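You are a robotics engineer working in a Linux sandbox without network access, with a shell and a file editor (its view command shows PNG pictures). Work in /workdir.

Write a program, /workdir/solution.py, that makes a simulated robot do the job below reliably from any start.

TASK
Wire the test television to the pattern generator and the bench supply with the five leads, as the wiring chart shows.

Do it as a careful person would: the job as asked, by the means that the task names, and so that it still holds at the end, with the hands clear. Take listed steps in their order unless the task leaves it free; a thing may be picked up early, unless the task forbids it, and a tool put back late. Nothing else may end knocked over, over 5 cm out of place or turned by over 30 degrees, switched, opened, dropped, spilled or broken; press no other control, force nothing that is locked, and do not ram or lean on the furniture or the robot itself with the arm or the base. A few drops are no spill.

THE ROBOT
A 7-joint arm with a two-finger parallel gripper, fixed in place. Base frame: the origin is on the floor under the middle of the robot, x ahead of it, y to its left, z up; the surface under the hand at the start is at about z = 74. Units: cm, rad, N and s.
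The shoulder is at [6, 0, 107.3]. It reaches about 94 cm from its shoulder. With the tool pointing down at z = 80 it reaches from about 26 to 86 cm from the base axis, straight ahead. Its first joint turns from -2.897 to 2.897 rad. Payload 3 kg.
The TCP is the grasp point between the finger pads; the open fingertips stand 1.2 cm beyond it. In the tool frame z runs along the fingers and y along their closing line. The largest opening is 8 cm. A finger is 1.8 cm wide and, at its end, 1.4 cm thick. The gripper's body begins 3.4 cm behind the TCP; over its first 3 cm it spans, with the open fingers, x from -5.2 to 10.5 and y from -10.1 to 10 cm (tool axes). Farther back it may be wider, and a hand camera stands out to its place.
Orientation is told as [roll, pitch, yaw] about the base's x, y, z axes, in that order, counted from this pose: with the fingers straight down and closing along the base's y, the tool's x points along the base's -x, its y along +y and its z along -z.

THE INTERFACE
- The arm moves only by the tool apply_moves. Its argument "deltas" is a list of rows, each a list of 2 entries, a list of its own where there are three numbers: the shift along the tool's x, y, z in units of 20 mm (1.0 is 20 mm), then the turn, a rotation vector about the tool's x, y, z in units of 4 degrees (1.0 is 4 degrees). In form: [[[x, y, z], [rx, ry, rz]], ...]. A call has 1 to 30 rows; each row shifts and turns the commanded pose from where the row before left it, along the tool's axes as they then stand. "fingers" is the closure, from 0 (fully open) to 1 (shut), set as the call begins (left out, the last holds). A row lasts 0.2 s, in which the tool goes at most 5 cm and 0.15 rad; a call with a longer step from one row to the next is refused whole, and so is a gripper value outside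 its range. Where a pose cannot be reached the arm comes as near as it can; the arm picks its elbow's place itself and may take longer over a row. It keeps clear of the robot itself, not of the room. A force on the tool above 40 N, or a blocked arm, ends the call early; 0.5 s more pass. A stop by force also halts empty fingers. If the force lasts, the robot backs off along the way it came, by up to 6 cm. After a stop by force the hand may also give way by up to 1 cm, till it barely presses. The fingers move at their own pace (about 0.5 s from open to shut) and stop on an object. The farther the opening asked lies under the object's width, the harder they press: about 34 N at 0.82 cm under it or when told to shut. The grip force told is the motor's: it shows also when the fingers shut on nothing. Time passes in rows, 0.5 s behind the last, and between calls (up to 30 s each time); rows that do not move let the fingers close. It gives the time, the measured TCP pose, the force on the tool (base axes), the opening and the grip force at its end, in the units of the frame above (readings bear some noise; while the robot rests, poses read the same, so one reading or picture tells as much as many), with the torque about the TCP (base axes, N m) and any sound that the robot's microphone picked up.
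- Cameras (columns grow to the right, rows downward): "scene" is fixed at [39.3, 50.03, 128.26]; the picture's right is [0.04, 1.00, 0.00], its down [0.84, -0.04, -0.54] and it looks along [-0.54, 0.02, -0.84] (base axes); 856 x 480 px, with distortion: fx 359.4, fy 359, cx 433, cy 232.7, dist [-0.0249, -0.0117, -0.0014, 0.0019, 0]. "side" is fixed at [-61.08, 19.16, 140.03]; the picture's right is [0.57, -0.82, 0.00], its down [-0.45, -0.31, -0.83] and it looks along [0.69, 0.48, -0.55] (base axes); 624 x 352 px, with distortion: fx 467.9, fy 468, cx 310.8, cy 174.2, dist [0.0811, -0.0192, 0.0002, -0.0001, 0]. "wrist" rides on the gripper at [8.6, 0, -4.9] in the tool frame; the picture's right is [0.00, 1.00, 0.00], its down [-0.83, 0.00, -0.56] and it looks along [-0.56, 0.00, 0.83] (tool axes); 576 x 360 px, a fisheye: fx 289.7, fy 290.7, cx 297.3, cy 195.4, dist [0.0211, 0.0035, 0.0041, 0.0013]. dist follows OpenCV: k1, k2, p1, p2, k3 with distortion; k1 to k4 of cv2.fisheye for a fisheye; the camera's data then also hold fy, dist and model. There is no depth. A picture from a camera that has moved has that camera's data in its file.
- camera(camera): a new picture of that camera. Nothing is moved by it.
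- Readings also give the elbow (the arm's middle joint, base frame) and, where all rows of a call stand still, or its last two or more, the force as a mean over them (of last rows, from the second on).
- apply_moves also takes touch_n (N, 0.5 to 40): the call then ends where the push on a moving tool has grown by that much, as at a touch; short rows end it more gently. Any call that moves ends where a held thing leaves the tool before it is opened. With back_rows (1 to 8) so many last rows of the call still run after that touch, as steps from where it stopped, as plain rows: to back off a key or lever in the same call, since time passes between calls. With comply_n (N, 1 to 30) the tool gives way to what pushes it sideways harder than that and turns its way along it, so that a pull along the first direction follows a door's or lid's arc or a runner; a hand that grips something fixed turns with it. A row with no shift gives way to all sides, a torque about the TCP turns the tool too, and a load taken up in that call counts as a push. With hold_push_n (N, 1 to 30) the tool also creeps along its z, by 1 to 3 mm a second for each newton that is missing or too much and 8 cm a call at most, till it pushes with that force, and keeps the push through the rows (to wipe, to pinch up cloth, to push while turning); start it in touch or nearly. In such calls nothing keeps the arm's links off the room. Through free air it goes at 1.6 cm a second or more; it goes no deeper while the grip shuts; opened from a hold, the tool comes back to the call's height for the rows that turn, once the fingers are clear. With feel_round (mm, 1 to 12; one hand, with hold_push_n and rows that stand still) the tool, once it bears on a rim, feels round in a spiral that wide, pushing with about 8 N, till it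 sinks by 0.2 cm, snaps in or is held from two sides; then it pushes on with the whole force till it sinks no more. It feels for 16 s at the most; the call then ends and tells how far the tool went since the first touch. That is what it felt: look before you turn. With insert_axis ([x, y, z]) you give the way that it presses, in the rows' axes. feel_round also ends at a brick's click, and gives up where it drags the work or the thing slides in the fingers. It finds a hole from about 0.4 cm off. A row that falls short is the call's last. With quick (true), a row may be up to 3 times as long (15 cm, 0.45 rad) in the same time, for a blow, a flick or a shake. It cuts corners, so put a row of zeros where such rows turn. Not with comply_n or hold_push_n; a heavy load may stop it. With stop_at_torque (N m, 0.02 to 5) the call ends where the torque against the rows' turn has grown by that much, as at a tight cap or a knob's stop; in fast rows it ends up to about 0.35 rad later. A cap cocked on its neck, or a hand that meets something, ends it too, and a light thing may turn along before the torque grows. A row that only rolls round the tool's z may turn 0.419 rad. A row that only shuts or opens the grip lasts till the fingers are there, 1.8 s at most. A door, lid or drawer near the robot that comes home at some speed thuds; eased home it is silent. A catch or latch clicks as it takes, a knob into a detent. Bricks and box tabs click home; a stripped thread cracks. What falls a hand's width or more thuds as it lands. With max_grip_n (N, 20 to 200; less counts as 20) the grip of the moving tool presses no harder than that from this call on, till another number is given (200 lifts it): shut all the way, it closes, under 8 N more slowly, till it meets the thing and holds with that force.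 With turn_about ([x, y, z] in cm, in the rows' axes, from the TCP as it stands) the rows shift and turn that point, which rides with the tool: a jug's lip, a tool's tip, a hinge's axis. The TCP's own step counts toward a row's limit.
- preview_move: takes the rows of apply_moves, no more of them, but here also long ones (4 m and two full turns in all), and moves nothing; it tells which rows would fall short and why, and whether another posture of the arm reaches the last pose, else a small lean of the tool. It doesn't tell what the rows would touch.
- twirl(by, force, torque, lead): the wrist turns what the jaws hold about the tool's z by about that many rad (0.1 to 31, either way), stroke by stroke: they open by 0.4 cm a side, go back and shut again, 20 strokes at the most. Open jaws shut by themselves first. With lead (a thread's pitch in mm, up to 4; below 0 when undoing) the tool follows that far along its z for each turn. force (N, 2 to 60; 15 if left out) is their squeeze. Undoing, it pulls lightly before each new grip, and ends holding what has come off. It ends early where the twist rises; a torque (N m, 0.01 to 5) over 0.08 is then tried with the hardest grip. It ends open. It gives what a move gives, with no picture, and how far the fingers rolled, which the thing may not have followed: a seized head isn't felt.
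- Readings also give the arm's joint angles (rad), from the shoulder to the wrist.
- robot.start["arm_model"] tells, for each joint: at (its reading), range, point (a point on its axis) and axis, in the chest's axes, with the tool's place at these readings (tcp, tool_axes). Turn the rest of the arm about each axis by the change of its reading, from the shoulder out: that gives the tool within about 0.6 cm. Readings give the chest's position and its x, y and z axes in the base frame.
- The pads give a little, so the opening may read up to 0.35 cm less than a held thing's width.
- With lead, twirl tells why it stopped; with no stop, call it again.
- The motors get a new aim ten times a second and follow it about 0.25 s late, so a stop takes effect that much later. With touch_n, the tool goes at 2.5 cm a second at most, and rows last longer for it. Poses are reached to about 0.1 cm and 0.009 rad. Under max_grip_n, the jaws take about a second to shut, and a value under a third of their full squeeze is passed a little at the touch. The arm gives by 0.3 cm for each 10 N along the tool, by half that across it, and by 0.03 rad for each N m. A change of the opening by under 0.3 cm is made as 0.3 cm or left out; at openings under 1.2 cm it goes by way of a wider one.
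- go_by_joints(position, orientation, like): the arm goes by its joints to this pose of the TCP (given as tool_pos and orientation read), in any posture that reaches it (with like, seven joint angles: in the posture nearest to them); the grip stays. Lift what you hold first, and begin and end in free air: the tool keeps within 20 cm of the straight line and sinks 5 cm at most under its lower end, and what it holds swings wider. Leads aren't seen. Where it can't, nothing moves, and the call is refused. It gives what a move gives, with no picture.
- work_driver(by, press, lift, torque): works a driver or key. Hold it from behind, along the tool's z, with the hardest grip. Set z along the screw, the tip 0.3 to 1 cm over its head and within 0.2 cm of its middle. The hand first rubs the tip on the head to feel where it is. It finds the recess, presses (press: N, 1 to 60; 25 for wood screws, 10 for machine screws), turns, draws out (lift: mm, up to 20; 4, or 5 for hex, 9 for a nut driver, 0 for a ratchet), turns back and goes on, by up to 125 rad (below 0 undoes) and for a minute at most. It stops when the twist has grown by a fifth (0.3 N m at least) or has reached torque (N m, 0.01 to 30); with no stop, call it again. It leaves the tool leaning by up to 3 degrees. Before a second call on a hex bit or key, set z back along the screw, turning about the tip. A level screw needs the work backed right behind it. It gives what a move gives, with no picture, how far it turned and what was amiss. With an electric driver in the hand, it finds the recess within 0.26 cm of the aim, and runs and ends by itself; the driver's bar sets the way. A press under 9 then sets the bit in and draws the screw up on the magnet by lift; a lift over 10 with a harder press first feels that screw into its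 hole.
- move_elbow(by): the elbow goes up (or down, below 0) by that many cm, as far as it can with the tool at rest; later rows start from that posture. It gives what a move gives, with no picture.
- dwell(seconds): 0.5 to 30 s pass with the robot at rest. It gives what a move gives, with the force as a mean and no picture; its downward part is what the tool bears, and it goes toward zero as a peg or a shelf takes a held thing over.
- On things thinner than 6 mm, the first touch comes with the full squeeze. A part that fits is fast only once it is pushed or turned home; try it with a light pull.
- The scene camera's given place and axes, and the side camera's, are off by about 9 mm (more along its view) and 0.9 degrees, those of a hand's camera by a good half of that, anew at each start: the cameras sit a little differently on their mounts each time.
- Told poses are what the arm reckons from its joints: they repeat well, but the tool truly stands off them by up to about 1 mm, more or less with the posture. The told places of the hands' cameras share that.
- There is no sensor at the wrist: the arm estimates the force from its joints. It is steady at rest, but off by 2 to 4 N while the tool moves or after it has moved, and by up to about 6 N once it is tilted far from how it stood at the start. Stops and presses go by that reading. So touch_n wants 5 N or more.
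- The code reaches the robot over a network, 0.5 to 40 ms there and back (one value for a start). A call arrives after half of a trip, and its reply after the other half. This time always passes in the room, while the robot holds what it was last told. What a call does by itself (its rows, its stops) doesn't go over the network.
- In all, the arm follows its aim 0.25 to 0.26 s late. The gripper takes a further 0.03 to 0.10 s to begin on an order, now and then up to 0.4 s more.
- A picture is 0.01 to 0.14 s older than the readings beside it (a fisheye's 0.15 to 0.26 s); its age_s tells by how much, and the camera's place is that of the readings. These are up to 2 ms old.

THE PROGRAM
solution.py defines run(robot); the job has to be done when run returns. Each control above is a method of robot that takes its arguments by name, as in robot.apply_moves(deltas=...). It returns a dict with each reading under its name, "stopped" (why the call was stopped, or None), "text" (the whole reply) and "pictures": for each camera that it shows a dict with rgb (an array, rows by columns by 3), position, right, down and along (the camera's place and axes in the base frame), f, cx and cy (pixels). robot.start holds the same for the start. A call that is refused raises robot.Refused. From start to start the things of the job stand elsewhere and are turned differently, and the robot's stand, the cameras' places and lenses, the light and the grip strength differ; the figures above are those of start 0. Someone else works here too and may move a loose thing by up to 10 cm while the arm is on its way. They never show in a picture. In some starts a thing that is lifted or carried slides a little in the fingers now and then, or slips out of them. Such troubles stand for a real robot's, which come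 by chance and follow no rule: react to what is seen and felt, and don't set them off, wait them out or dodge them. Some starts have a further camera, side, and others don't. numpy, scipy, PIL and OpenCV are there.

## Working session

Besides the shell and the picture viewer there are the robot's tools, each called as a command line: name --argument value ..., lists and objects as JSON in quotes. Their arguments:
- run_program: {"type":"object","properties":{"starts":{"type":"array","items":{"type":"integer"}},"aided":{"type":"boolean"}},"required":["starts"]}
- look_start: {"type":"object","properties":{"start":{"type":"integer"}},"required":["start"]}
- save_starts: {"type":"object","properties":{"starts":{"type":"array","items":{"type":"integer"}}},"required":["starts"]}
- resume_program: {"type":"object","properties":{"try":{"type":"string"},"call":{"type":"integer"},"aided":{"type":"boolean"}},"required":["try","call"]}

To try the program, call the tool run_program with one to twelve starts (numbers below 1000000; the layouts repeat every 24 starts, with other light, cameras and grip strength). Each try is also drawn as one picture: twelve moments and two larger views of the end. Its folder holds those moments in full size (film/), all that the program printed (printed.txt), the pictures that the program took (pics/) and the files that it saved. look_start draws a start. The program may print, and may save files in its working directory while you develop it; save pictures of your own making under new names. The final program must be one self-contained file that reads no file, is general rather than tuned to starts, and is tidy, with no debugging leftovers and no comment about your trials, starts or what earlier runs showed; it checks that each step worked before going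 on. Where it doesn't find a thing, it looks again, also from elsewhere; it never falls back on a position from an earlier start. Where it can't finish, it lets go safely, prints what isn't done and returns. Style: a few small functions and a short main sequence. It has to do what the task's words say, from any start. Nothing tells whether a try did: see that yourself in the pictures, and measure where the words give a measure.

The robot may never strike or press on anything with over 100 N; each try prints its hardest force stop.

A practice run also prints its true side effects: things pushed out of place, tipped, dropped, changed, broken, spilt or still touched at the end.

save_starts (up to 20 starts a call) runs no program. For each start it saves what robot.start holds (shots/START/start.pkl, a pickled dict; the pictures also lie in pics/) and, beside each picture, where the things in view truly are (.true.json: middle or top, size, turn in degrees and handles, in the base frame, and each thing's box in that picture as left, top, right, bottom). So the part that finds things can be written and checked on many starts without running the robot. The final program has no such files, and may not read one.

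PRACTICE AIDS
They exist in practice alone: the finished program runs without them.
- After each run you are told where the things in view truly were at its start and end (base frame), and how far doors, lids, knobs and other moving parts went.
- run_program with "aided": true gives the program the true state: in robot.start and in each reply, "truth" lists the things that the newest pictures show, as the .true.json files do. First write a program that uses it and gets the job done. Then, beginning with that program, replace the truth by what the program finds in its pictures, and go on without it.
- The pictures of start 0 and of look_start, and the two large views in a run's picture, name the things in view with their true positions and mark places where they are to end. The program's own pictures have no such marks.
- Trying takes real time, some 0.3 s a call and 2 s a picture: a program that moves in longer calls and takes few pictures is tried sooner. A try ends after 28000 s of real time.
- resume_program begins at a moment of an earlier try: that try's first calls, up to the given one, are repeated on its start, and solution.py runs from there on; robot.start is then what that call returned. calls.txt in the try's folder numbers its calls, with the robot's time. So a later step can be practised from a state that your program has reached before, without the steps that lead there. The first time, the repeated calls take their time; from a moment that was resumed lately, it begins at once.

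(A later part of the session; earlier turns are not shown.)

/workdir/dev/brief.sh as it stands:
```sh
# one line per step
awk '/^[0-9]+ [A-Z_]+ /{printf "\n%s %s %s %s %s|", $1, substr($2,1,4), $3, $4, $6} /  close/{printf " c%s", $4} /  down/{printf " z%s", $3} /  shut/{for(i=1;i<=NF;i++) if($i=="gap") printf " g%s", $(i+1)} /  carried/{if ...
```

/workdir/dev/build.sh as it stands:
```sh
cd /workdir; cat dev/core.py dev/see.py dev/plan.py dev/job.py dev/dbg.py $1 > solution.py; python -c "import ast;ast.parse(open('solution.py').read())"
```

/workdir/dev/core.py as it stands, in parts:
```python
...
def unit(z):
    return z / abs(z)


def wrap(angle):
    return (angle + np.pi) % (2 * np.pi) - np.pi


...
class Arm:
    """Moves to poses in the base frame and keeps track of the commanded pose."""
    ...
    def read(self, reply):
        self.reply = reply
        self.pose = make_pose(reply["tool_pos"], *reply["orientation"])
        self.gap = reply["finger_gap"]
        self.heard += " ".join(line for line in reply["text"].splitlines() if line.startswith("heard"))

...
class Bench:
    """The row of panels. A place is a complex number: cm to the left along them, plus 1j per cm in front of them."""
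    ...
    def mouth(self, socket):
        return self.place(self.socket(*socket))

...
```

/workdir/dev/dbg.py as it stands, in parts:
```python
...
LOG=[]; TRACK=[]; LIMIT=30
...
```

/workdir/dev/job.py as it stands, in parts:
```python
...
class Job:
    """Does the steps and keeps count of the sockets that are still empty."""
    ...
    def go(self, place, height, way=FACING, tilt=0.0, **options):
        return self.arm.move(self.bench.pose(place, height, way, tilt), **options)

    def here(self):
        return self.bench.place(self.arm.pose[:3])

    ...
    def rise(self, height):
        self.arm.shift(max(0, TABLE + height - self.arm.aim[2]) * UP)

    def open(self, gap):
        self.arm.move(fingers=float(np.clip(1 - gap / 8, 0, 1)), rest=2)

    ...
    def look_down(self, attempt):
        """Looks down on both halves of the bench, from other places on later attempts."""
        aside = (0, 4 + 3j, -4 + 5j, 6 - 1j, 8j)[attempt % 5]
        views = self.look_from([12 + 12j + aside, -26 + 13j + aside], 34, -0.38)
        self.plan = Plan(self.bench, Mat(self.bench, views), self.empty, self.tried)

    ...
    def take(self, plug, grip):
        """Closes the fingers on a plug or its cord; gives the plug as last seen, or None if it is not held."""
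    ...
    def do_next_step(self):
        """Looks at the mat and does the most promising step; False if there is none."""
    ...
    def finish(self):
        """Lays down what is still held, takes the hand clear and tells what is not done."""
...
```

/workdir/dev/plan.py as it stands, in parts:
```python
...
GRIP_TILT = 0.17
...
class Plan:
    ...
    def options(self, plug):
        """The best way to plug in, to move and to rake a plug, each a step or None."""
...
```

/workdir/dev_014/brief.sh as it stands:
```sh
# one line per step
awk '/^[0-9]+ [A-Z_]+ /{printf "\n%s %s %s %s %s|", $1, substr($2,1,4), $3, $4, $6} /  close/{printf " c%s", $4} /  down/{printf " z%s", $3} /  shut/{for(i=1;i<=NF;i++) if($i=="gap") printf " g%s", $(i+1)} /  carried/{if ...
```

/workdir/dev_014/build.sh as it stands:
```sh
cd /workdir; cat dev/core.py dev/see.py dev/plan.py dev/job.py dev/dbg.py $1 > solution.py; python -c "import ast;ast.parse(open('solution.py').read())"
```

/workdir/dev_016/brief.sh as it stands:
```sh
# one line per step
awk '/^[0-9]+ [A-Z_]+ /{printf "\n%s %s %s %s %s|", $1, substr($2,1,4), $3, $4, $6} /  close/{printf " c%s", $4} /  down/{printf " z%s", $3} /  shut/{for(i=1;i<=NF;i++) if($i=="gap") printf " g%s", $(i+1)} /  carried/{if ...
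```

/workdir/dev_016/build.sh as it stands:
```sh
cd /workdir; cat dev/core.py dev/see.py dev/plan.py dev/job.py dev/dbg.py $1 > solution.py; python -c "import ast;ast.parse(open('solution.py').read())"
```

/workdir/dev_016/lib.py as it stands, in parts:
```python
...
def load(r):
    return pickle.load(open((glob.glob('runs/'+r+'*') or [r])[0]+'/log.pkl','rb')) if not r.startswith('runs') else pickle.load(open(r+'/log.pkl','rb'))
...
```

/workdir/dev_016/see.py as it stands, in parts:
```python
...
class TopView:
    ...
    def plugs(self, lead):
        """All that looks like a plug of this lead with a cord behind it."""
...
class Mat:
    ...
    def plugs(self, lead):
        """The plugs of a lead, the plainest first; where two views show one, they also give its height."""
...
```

View /workdir/v/m.png

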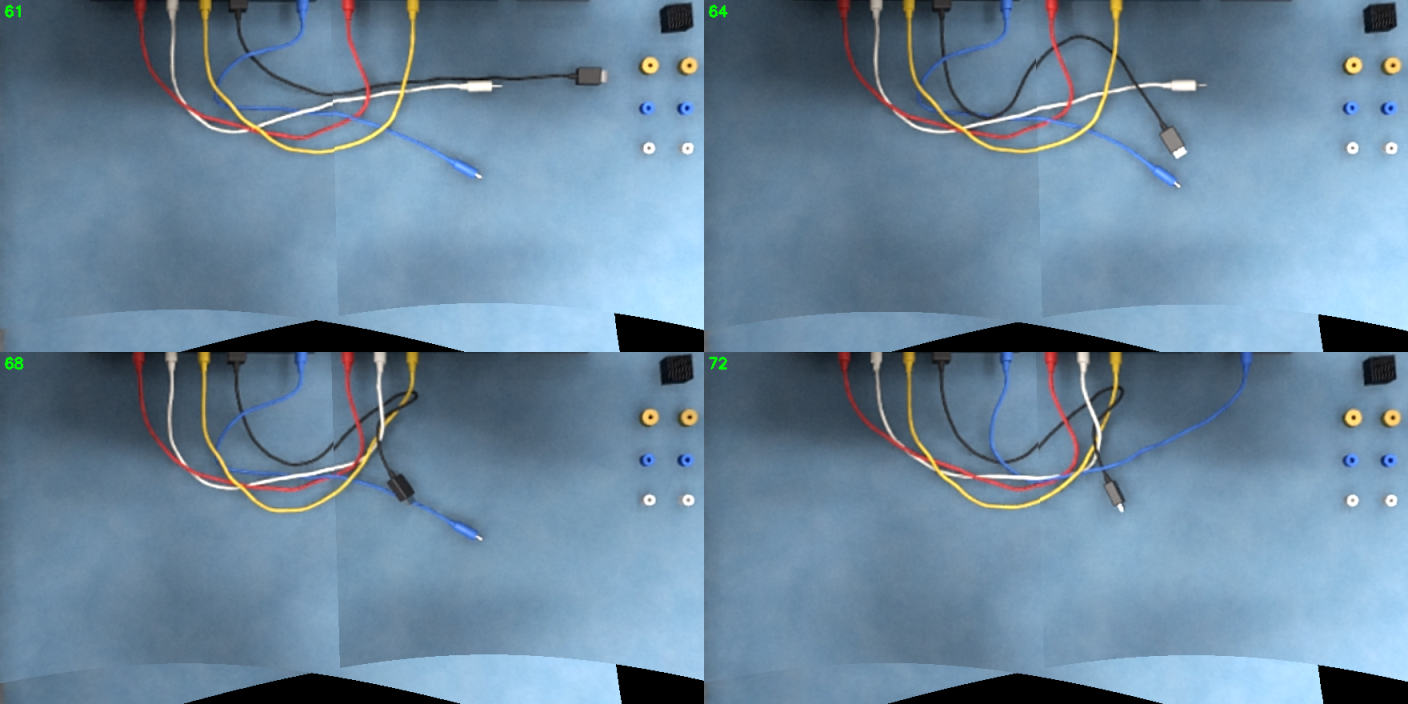

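```bash
cd /workdir
cat > dev/e8.py <<'E'

def main(robot):
    e=pickle.load(open('/workdir/runs/022_start91/log.pkl','rb'))[87]
    arm=Arm(robot); arm.mount=e['mount']; arm.balance=e['balance']; bench=Bench(*e['bench']); job=Job(arm,bench); TRACK.append(job); job.empty=e['empty']
    def state(tag):
        job.look_down(0)
        ts=[t for t in LOG[-1]['truth']+LOG[-2]['truth'] if t['name'].startswith('black') and t['name'].endswith('plug') and t['centre'][2]<77]
        p=job.plan.plugs[0]
        print(tag,[{k:t[k] for k in ('centre','yaw','tilt')} for t in ts][:1],'upright would be',round(np.degrees(wrap(np.angle(p.way)+bench.yaw))))
    def grab():
        plug=job.plan.plugs[0]; w,m,r=job.plan.options(plug); ok=job.take(plug,(w or m).grip); print(' gap',arm.gap); return ok
    state('start')
    exec(open('/workdir/dev/e8b.py').read(),dict(globals(),**locals()))
E
cat > dev/e8b.py <<'E'
grab(); job.rise(8.5)
root=bench.mouth(('television',2))+6j; way=unit(job.here()-root)
job.go(job.here(),8.5,way,GRIP_TILT); job.go(job.here(),3.6,way,GRIP_TILT)
ok=job.go(job.here()+14*way,3.6,way,GRIP_TILT,step=0.4,touch_n=8); print('pulled',ok,np.round(job.here(),1),round(abs(job.here()-root),1),arm.reply['force'],arm.gap)
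job.go(job.here()-1.5*way,3.6,way,GRIP_TILT); job.open(3.5); state('after pull')
job.do_next_step(); print(job.empty); job.finish()
E
sh dev/build.sh dev/e8.py; grep camera runs/022_start91/calls.txt | sed -n 88p
```

```text
427 700.4 s camera
```

resume_program --try "022_start91" --call 427 --aided true

```text
start 91: the program ran to its end; ended at 843 s after 63 calls; force stops 3, the hardest at 41 N; side effects: none; picture: runs/023_start91/film.png
truly, at the start (base frame, cm): blue power lead middle [52.2, 40.3, 74.3]; blue power plug middle [33.5, 57.7, 74.6], turned 47.0 degrees; blue power plug middle [71.0, 23.2, 74.6], turned -133.0 degrees; black digital lead middle [58.3, 44.4, 74.3]; black digital plug middle [41.2, 63.2, 74.6], turned 42.0 degrees; black digital plug middle [75.4, 25.5, 74.6], turned -138.0 degrees; yellow video lead middle [45.7, 29.1, 74.3]; yellow video plug middle [25.5, 45.0, 74.6], turned 52.0 degrees; yellow video plug middle [65.9, 13.2, 74.6], turned -128.0 degrees; white audio lead middle [65.7, 32.7, 74.3]; white audio plug middle [48.6, 51.9, 74.6], turned 42.0 degrees; white audio plug middle [83.0, 13.7, 74.6], turned -138.0 degrees; red audio lead middle [52.7, 33.1, 74.3]; red audio plug middle [33.4, 50.1, 74.6], turned 49.0 degrees; red audio plug middle [72.2, 16.4, 74.6], turned -131.0 degrees
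truly, at the end (base frame, cm): blue power lead middle [52.6, 41.4, 76.1]; blue power plug middle [47.6, 60.8, 78.5], turned -45.0 degrees; blue power plug middle [69.3, 39.1, 78.5], turned -45.0 degrees; black digital lead middle [45.6, 40.3, 74.7]; black digital plug middle [27.0, 40.8, 75.2], turned 59.0 degrees; black digital plug middle [68.7, 35.8, 74.6], turned -85.0 degrees; yellow video lead middle [59.5, 32.3, 76.0]; yellow video plug middle [58.3, 50.5, 78.5], turned -45.0 degrees; yellow video plug middle [77.4, 31.4, 78.5], turned -45.0 degrees; white audio lead middle [61.7, 32.0, 76.1]; white audio plug middle [60.9, 47.9, 78.5], turned -45.0 degrees; white audio plug middle [80.0, 28.8, 78.5], turned -45.0 degrees; red audio lead middle [64.0, 29.0, 75.9]; red audio plug middle [63.5, 45.3, 78.5], turned -45.0 degrees; red audio plug middle [82.6, 26.2, 78.5], turned -45.0 degrees
start [{'centre': [34.2, 45.3, 75.1], 'yaw': 88.0, 'tilt': 73}] upright would be 89
 gap 2.03
pulled True (30+28.2j) 54.4 [0.9, -2.3, -0.1] 2.03
after pull [{'centre': [21.1, 49.7, 75.1], 'yaw': 80.0, 'tilt': 70}] upright would be 82
{'blue': [], 'black': [('generator', 3)], 'yellow': [], 'white': [], 'red': []}
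Not done: the black lead is not plugged into the generator.
```

```bash
cd /workdir && sh dev/brief.sh runs/023_start91 | cut -c1-200; sh dev/brief.sh runs/022_start94 | cut -c1-120 | sed -n '17,41p'; sh dev/brief.sh runs/022_start95 | cut -c1-150 | sed -n '15,22p'; grep -h "at 40 N\|at 4[0-9] N\|at 5[0-9] N" -B2 runs/022_start9[45]/notes.txt | cut -c1-120
```

```text
 c0.93 z1.72 g2.03
7 PLUG black (29.7+28.5j) (-0.3+0j)| c0.95 z1.6 g2.03 (0.1+0.5j) (0.18+0.5j) R0.08 (-0.01+0.3j) (-0.03+0.28j) R-0.08 (0.05+0.16j) (0.03+0.13j) R0.16 (0.04+0.39j) (0.04+0.36j)
57 LAY_ white (-41+22.9j) (-0.3-0j)| c0.98 z1.87 g1.15
60 PLUG blue (-23.6+12.6j) (-0.8+0j)| c0.96 z2.04 g1.15 (0.02+0.89j) R0.08 (-0.1+0.94j) R-0.08 (-0.09+0.78j) R0.16 (0.11
64 PLUG black (-27.8+13.8j) (-0.3-0j)| c0.95 z1.65 g1.99 SNAP (0.11-0.12j)
68 PLUG white (-36.6+22.8j) (-0.3-0j)| c0.98 z1.58 g1.15 SNAP (0.06-0.23j)
72 PLUG red (-36+17.5j) (-0.3+0j)| c0.98 z1.66 g1.15 SNAP (0.09-0.06j)
76 PLUG yellow (-28.5+26.2j) (-0.3+0j)| c0.99 z1.71 g1.19 SNAP (0.05-0.05j)
80 PLUG blue (-21.2+21.4j) (-0.3+0j)| c0.98 z1.64 g1.15 SNAP (0.08-0.1j)
88 LAY_ blue (-10.6+9.7j) (-0.3-0j)| c-0.0
93 RAKE blue (-10.7+1j) (-9.7+0.8j)| z1.81
99 SEAT blue supply 1.4| z5.21 g1.15 (-0.02+1.19j) R0.08 (0.17+1.18j) R-0.08 (-0.03+0.97j) R0.16 (-0.06+1.12j)
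99 SEAT blue television 0.2| z5.21 g1.19 (0.09+0.1j) (0.07+0.05j) R0.08 (0.07+0.06j) (0.07-0.03j) R-0.08 (0.1-0.08j) (0.
101 RAKE yellow (5.3+8.8j) (0.5-1.2j)| z2.75
103 RAKE yellow (5.2+8.9j) (0.5-1.2j)| z2.76
105 RAKE yellow (5.3+8.9j) (0.5-1.2j)| z2.76
107 RAKE yellow (5.5+9.1j) (0.5-1.2j)| z2.78
109 RAKE yellow (5.3+8.9j) (0.5-1.2j)| z2.78
111 RAKE yellow (5.3+9j) (0.5-1.2j)| z2.78
113 RAKE yellow (5.3+8.9j) (0.5-1.2j)| z2.77
115 RAKE yellow (5.4+9.1j) (1.4-1.2j)| z2.73
117 RAKE yellow (5.4+9.1j) (0.5-1.2j)| z2.78
119 LAY_ yellow (5.3+8.9j) (-14-1.2j)| z1.85
121 LAY_ yellow (5.3+8.8j) (-10.1-1.8j)| z1.75
123 RAKE yellow (5.3+8.6j) (1.4-1.2j)| z2.14
125 PLUG yellow (5.4+10.5j) (-0.8-0j)| c0.98 z1.81 g1.15 SNAP (0.04+0.12j)
54 PLUG blue (24.2+20.4j) (-0.3+0j)| c0.98 z1.6 g1.16 SNAP (-0.09+0.05j)
58 PLUG white (8.7+11.8j) (-0.3+2.9j)| c0.88 z1.67 g1.15
65 PLUG blue (14.3+14.5j) (-0.3-0j)| c0.98 z1.65 g1.16 (0.06+1.02j) R0.08 (-0.16+1.01j) R-0.08 (-0.17+0.99j) R0.16 (-0.45+0.98j)
71 PLUG white (9.4+19.7j) (-0.3-0j)| c0.91 z1.63 g1.15 (-0.1+1.05j) R0.08 (0.04+0.85j) R-0.08 (-0.12+0.75j) R0.16 SNAP (0.02+0.31j)
75 PLUG black (16.8+25.6j) (-0.3-0j)| c0.95 z1.74 g2.01 SNAP (-0.07+0.36j)
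81 PLUG blue (19.6+12.4j) (-0.3+0j)| c0.98 z1.71 g1.13 SNAP (-0.09+0.17j)
87 SEAT blue supply 0.6| z5.34 g1.13 (-0.14+0.54j) (-0.12-0.06j) R0.08 (-0.13-0.16j) (-0.15-0.33j) R-0.08 (-0.1-0.4j) (-0.1-0.54j)
  feel (18.5+1.5j) 5.66 F [ -5 -10   6] gap 1.15 
  short (-0.1-0.4j)
  more (18.5+1.4j) 5.51 F [-3 -3  1] gap 1.15 row 11: F passed its limit at 43 N (the
```

```bash
cd /workdir && wc -l dev/*.py && cat dev/build.sh && cat dev/core.py
```

```text
     5 dev/_res.py
    38 dev/base.py
    27 dev/cam.py
    10 dev/ch.py
   318 dev/core.py
   282 dev/core_old.py
    23 dev/dbg.py
    16 dev/e1.py
    29 dev/e2.py
    19 dev/e3.py
    37 dev/e4.py
    25 dev/e4lib.py
    41 dev/e5.py
    17 dev/e6.py
    18 dev/e7.py
    13 dev/e8.py
     6 dev/e8b.py
    24 dev/ev.py
     5 dev/final.py
    11 dev/ins.py
   284 dev/job.py
   353 dev/job_009.py
    32 dev/lib.py
    16 dev/mont.py
    10 dev/ov.py
     7 dev/pic.py
     9 dev/pitch.py
   244 dev/plan.py
    10 dev/pre.py
    13 dev/res.py
   168 dev/see.py
     1 dev/skew.py
    18 dev/t1.py
    10 dev/t10.py
     8 dev/t11.py
    19 dev/t2.py
     5 dev/t3.py
    55 dev/t4.py
    21 dev/t5.py
    15 dev/t6.py
    25 dev/t7.py
    25 dev/t8.py
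    16 dev/t9.py
  2328 total
cd /workdir; cat dev/core.py dev/see.py dev/plan.py dev/job.py dev/dbg.py $1 > solution.py; python -c "import ast;ast.parse(open('solution.py').read())"
from collections import namedtuple

import numpy as np
import cv2
from scipy import ndimage
from scipy.optimize import least_squares
from scipy.spatial.transform import Rotation

TABLE = 74.0
UP = np.array([0.0, 0.0, 1.0])
TOOL_DOWN = np.diag([-1.0, 1.0, -1.0])
PITCH = 3.7
RING = 0.95
SOCKET_Z = TABLE + 4.5
STILL = [[0, 0, 0], [0, 0, 0]]
FACING = -1j
SHOULDER = np.array([6.0, 0.0, 107.3])


def turn(rotvec):
    return Rotation.from_rotvec(rotvec).as_matrix()


def heading(yaw):
    return np.array([np.cos(yaw), np.sin(yaw), 0.0])


def unit(z):
    return z / abs(z)


def wrap(angle):
    return (angle + np.pi) % (2 * np.pi) - np.pi


def tool_axes(pose):
    return Rotation.from_euler("xyz", pose[3:]).as_matrix() @ TOOL_DOWN


def make_pose(pos, roll, pitch, yaw):
    """Six numbers, with the yaw counted the way the wrist can turn there."""
    middle = np.arctan2(pos[1], pos[0]) + np.pi / 4
    return np.r_[pos, roll, pitch, middle + wrap(yaw - middle)]


class View:
    """A picture of the hand camera with its place corrected by the mount error."""

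    def __init__(self, picture, mount, balance=None):
        self.picture = picture
        self.K = np.array([[picture["f"], 0, picture["cx"]], [0, picture["fy"], picture["cy"]], [0, 0, 1.0]])
        self.dist = np.array(picture["dist"], float)
        self.log = np.log(picture["rgb"].astype(np.float32) + 8)
        if balance is None:
            blueness = self.log[..., 2] - self.log[..., 0]
            mat = np.median(self.log[blueness > np.percentile(blueness, 70)], axis=0)
            balance = mat - mat.mean() - np.float32([-0.24, 0.04, 0.20])
        self.balance = balance
        self.log -= balance
        self.mounted(mount)

    def mounted(self, mount):
        told = np.array([self.picture[k] for k in ("right", "down", "along")], float)
        self.eye = self.picture["position"] + mount[:3] @ told
        self.axes = turn(mount[3:]) @ told
        return self

    def project(self, points):
        c = (np.asarray(points, float) - self.eye) @ self.axes.T
        r = np.hypot(c[..., 0], c[..., 1]) + 1e-9
        angle = np.arctan2(r, c[..., 2])
        scale = angle * np.polyval([*self.dist[::-1], 1], angle ** 2) / r
        return c[..., :2] * scale[..., None] * self.K.diagonal()[:2] + self.K[:2, 2]

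    def rays(self, pixels):
        flat = cv2.fisheye.undistortPoints(np.reshape(pixels, (-1, 1, 2)).astype(float), self.K, self.dist)[:, 0]
        rays = np.c_[flat, np.ones(len(flat))] @ self.axes
        return rays / np.linalg.norm(rays, axis=1, keepdims=True)

    def sees(self, points, margin=3):
        uv = self.project(points)
        return np.all((uv > margin) & (uv < np.array(self.log.shape[1::-1]) - 1 - margin), axis=-1)

    def sample(self, points, image=None):
        """Log colours at a two-dimensional array of points in space."""
        uv = self.project(points).astype(np.float32)
        return cv2.remap(self.log if image is None else image, uv, None, cv2.INTER_LINEAR, borderMode=cv2.BORDER_REPLICATE)


def grid(centre, across, down, width, height, step):
    a, b = np.meshgrid(np.arange(-width / 2, width / 2 + 1e-6, step), np.arange(-height / 2, height / 2 + 1e-6, step))
    return np.asarray(centre, float) + a[..., None] * across + b[..., None] * down


def blur(image, sigma):
    return cv2.GaussianBlur(image, (0, 0), sigma)


def peaks(score, size, least):
    return np.argwhere((score == ndimage.maximum_filter(score, size)) & (score > least))


class Arm:
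    """Moves to poses in the base frame and keeps track of the commanded pose."""

    def __init__(self, robot):
        self.robot = robot
        self.mount = np.zeros(6)
        self.balance = None
        self.heard = ""
        self.read(robot.start)
        self.aim = self.pose
        self.settled = True

    def read(self, reply):
        self.reply = reply
        self.pose = make_pose(reply["tool_pos"], *reply["orientation"])
        self.gap = reply["finger_gap"]
        self.heard += " ".join(line for line in reply["text"].splitlines() if line.startswith("heard"))

    def move(self, pose=None, step=3.0, rest=0, **options):
        """Goes straight to a pose; returns False if it did not get there."""
        pose = self.aim if pose is None else pose
        way = pose - self.aim
        path = np.linspace(self.aim, pose, int(max(np.linalg.norm(way[:3]) / step, np.linalg.norm(way[3:]) / 0.11)) + 2)
        rows = [[((b - a)[:3] @ tool_axes(a) / 2).tolist(),
                 (np.degrees(Rotation.from_matrix(tool_axes(a).T @ tool_axes(b)).as_rotvec()) / 4).tolist()]
                for a, b in zip(path, path[1:])] + [STILL] * rest
        for first in range(0, len(rows), 30):
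            self.read(self.robot.apply_moves(deltas=rows[first:first + 30], **options))
            if self.reply["stopped"]:
                break
        miss = self.pose - pose
        arrived = not self.reply["stopped"] and np.linalg.norm(miss[:3]) < 0.35 and np.linalg.norm(miss[3:]) < 0.03
        self.aim = pose if arrived else self.pose
        self.settled = arrived and rest > 0
        return arrived

    def shift(self, by, **options):
        return self.move(self.aim + np.r_[by, 0, 0, 0], **options)

    def straighten_elbow(self):
        if abs(self.reply["joint angles"][2]) > 0.6:
            self.read(self.robot.move_elbow(by=10))
            self.settled = False
            note("  elbow", self.reply["joint angles"], self.reply["stopped"], self.pose - self.aim)

    def look(self):
        """A picture of the hand camera, taken at rest because it lags behind the readings."""
        if not self.settled:
            self.move(rest=2)
        view = View(self.robot.camera(camera="wrist")["pictures"]["wrist"], self.mount, self.balance)
        view.fingertips = view.project(self.pose[:3] + tool_axes(self.pose) @ [1.1, 0, 1.3])[1]
        return view


def cord_heading(view):
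    """Direction across the red and yellow cords, away from the robot, or None if none is in view."""
    points = grid([0, 0, TABLE + 0.3], heading(0), heading(np.pi / 2), 160, 160, 0.3)
    log = blur(view.sample(points), 0.7)
    warm = log[..., 0] - log[..., 2]
    ground = ndimage.median_filter(warm, 11)
    labels, count = ndimage.label((warm > 0) & (ground < -0.2) & view.sees(points)
                                  & (np.linalg.norm(points[..., :2], axis=-1) < 80), np.ones((3, 3)))
    cords = [p for p in (points[labels == k + 1][:, :2] for k in range(count)) if np.ptp(p, axis=0).max() > 6]
    if not cords:
        return None
    across = np.linalg.eigh(sum(np.cov(p.T) * len(p) for p in cords))[1][:, 0]
    across *= np.sign(across @ np.vstack(cords).mean(0))
    return np.arctan2(across[1], across[0])


def find_triples(view, yaw):
    """The white rings that stand between a yellow and a red one: generator first, then television."""
    ahead, left = heading(yaw), heading(yaw + np.pi / 2)
    points = grid(75 * ahead - 10 * left + SOCKET_Z * UP, left, ahead, 110, 50, 0.2)
    r, g, b = np.moveaxis(view.sample(points), -1, 0)
    yellow, red, white = [(blur(m, 2.5) - blur(m, 8)) * view.sees(points) for m in (g - b, r - g, np.minimum(r, b))]
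    triples = []
    for y in peaks(yellow, 9, 0.12):
        for q in peaks(red, 9, 0.12):
            span = points[tuple(y)] - points[tuple(q)]
            line = ndimage.map_coordinates(white, np.linspace(y, q, 5).T, order=1)
            score = min(yellow[tuple(y)], red[tuple(q)], line[2] - max(line[1], line[3]))
            if abs(np.linalg.norm(span) - 2 * PITCH) < 0.9 and span @ left > 1.6 * PITCH and score > 0.12:
                triples.append((score, points[tuple(q)] + span / 2, span / np.linalg.norm(span)))
    pairs = [(a[0] + b[0], a[1], b[1]) for a in triples for b in triples
             if 18 < (a[1] - b[1]) @ a[2] < 45 and all(np.linalg.norm(np.cross(a[1] - b[1], t[2])) < 4 for t in (a, b))]
    return max(pairs, key=lambda p: p[0])[1:] if pairs else None


def measure_ring(view, centre, left, reach):
    """Pixel of the middle of the socket ring within reach of centre, or None."""
    step = 0.05
    points = grid(centre, -left, -UP, 2 * reach + 3, 2 * reach + 3, step)
    patch = blur(view.sample(points), 1.5)
    a, b = np.meshgrid(*[np.arange(-23, 24) * step] * 2)
    r = np.hypot(a, b) + 1e-9
    band = np.exp(-0.5 * ((r - RING) / 0.06) ** 2)
    drop = sum(cv2.filter2D(np.gradient(patch, step, axis=axis), -1, -band / band.sum() * c / r) for axis, c in ((1, a), (0, b)))
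    drop = np.maximum(drop, 0)
    score = np.linalg.norm(drop, axis=-1) * (np.linalg.norm(points - centre, axis=-1) < reach)
    best = np.unravel_index(score.argmax(), score.shape)
    angles, radii = np.linspace(0, 2 * np.pi, 48, endpoint=False), np.arange(0.7, 1.3, 0.01)
    rim = np.outer(np.cos(angles), left) + np.outer(np.sin(angles), UP)
    spokes = points[best] + radii[:, None] * rim[:, None]
    if score[best] < 0.6 or not view.sees(spokes).all():
        return None
    slope = ndimage.gaussian_filter1d(np.exp(view.sample(spokes)) @ drop[best], 4, axis=1, order=1)
    edge = rim * radii[slope.argmin(1), None]
    fit = least_squares(lambda x: np.linalg.norm(edge - x[0] * left - x[1] * UP, axis=1) - x[2], [0, 0, RING],
                        loss="cauchy", f_scale=0.03)
    if np.mean(np.abs(fit.fun) < 0.06) < 0.8:
        return None
    return view.project(points[best] + fit.x[0] * left + fit.x[1] * UP)


RINGS = {"supply": (0, 1), "generator": (2, 1, 0, -1), "television": (4, 1, 0, -1, -2)}


class Bench:
    """The row of panels. A place is a complex number: cm to the left along them, plus 1j per cm in front of them."""

    def __init__(self, origins, yaw):
        self.origins, self.yaw = origins, yaw
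        self.ahead, self.left = heading(yaw), heading(yaw + np.pi / 2)
        self.origin = origins["generator"] * [1, 1, 0] + TABLE * UP
        self.wall = self.mouth(("television", 0)).real - 22

    def socket(self, box, number):
        return self.origins[box] + number * PITCH * self.left

    def mouth(self, socket):
        return self.place(self.socket(*socket))

    def spot(self, place, height):
        return (self.origin + np.multiply.outer(np.real(place), self.left)
                - np.multiply.outer(np.imag(place), self.ahead) + np.multiply.outer(height, UP))

    def place(self, point):
        return (point - self.origin) @ (self.left - 1j * self.ahead)

    def pose(self, place, height, way=FACING, tilt=0.0, roll=0.0):
        """The hand pointing along way, with the fingertips swung forward by tilt."""
        return make_pose(self.spot(place, height), roll, -tilt, self.yaw + np.angle(way / FACING))


def calibrate(views, bench):
    """Fits the places of the boxes and the camera's mount error to the rings seen in several views."""
    def unpack(x):
        for view in views:
            view.mounted(x[:6])
        return Bench(dict(zip(RINGS, x[7:].reshape(3, 3))), x[6])

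    def misfit(x):
        fitted = unpack(x)
        pixels = [view.project(fitted.socket(*ring)) - pixel for view, ring, pixel in seen]
        return np.r_[np.ravel(pixels), (x - first) * weights]

    x = first = np.r_[np.zeros(6), bench.yaw, np.ravel([bench.origins[box] for box in RINGS])]
    weights = np.r_[[0.5] * 3, [30] * 3, [0.1] * 10]
    for reach in (1.6, 0.6):
        bench, seen = unpack(x), []
        for view in views:
            for ring in [(box, number) for box in RINGS for number in RINGS[box]]:
                ray = bench.socket(*ring) - view.eye
                if np.linalg.norm(ray) < min(30, 2 * ray @ bench.ahead) and view.sees(bench.socket(*ring)):
                    pixel = measure_ring(view, bench.socket(*ring), bench.left, reach)
                    if pixel is not None:
                        seen.append((view, ring, pixel))
        if any(len({id(view) for view, ring, _ in seen if ring[0] == box}) < 2 for box in RINGS):
            return None
        fit = least_squares(misfit, x, loss="soft_l1", f_scale=0.5)
        x = fit.x
    error = np.median(np.abs(fit.fun[:2 * len(seen)]))
    note("calib", len(seen), round(error, 2), x[:3], np.degrees(x[3:7]))
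    return (unpack(x), x[:6]) if error < 0.8 else None


def find_bench(arm):
    """Looks round from a safe height till the generator and the television are in view."""
    bearing = np.arctan2(arm.pose[1], arm.pose[0])
    first = cord_heading(View(arm.robot.start["pictures"]["wrist"], arm.mount))
    for offset in (0.0, 0.3, -0.3, 0.8, -0.8, 1.3, -1.3, 1.9, -1.9):
        yaw = (bearing if first is None else first) + offset
        arm.move(make_pose(46 * heading(yaw - 0.2) + (TABLE + 30) * UP, 0, -0.25, yaw), rest=1, fingers=0.0)
        view = arm.look()
        found = find_triples(view, yaw)
        if found:
            arm.balance = view.balance
            generator, television = found
            left = (generator - television) / np.linalg.norm(generator - television)
            origins = {"supply": generator + 5 * PITCH * left, "generator": generator, "television": television}
            return Bench(origins, np.arctan2(-left[0], left[1]))
    return None


SURVEY = [(17, 6, 14, 0, 25, 0), (12, 8, 15, 35, 5, 0), (4, 6, 14, 0, 25, 20), (0, 6, 13, -35, 20, 0),
          (-10, 8, 16, 0, 10, -20), (-20, 6, 13, 30, 25, 0), (-24, 5, 12, 0, 25, 0), (-29, 7, 14, -35, 5, 0)]


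def survey(arm):
    for attempt in range(3):
        bench = find_bench(arm)
        if bench is None:
            return None
        views = []
        arm.move(bench.pose(15 + 12j, 22, tilt=0.25))
        for s, d, h, *angles in SURVEY:
            yaw, tilt, roll = np.radians(angles)
            arm.move(bench.pose(complex(s, d + attempt), h + attempt, FACING * np.exp(1j * yaw), tilt, roll), rest=1)
            views.append(arm.look())
        arm.shift(8 * UP - 8 * bench.ahead)
        result = calibrate(views, bench)
        if result:
            bench, arm.mount = result
            return bench
    return None
```

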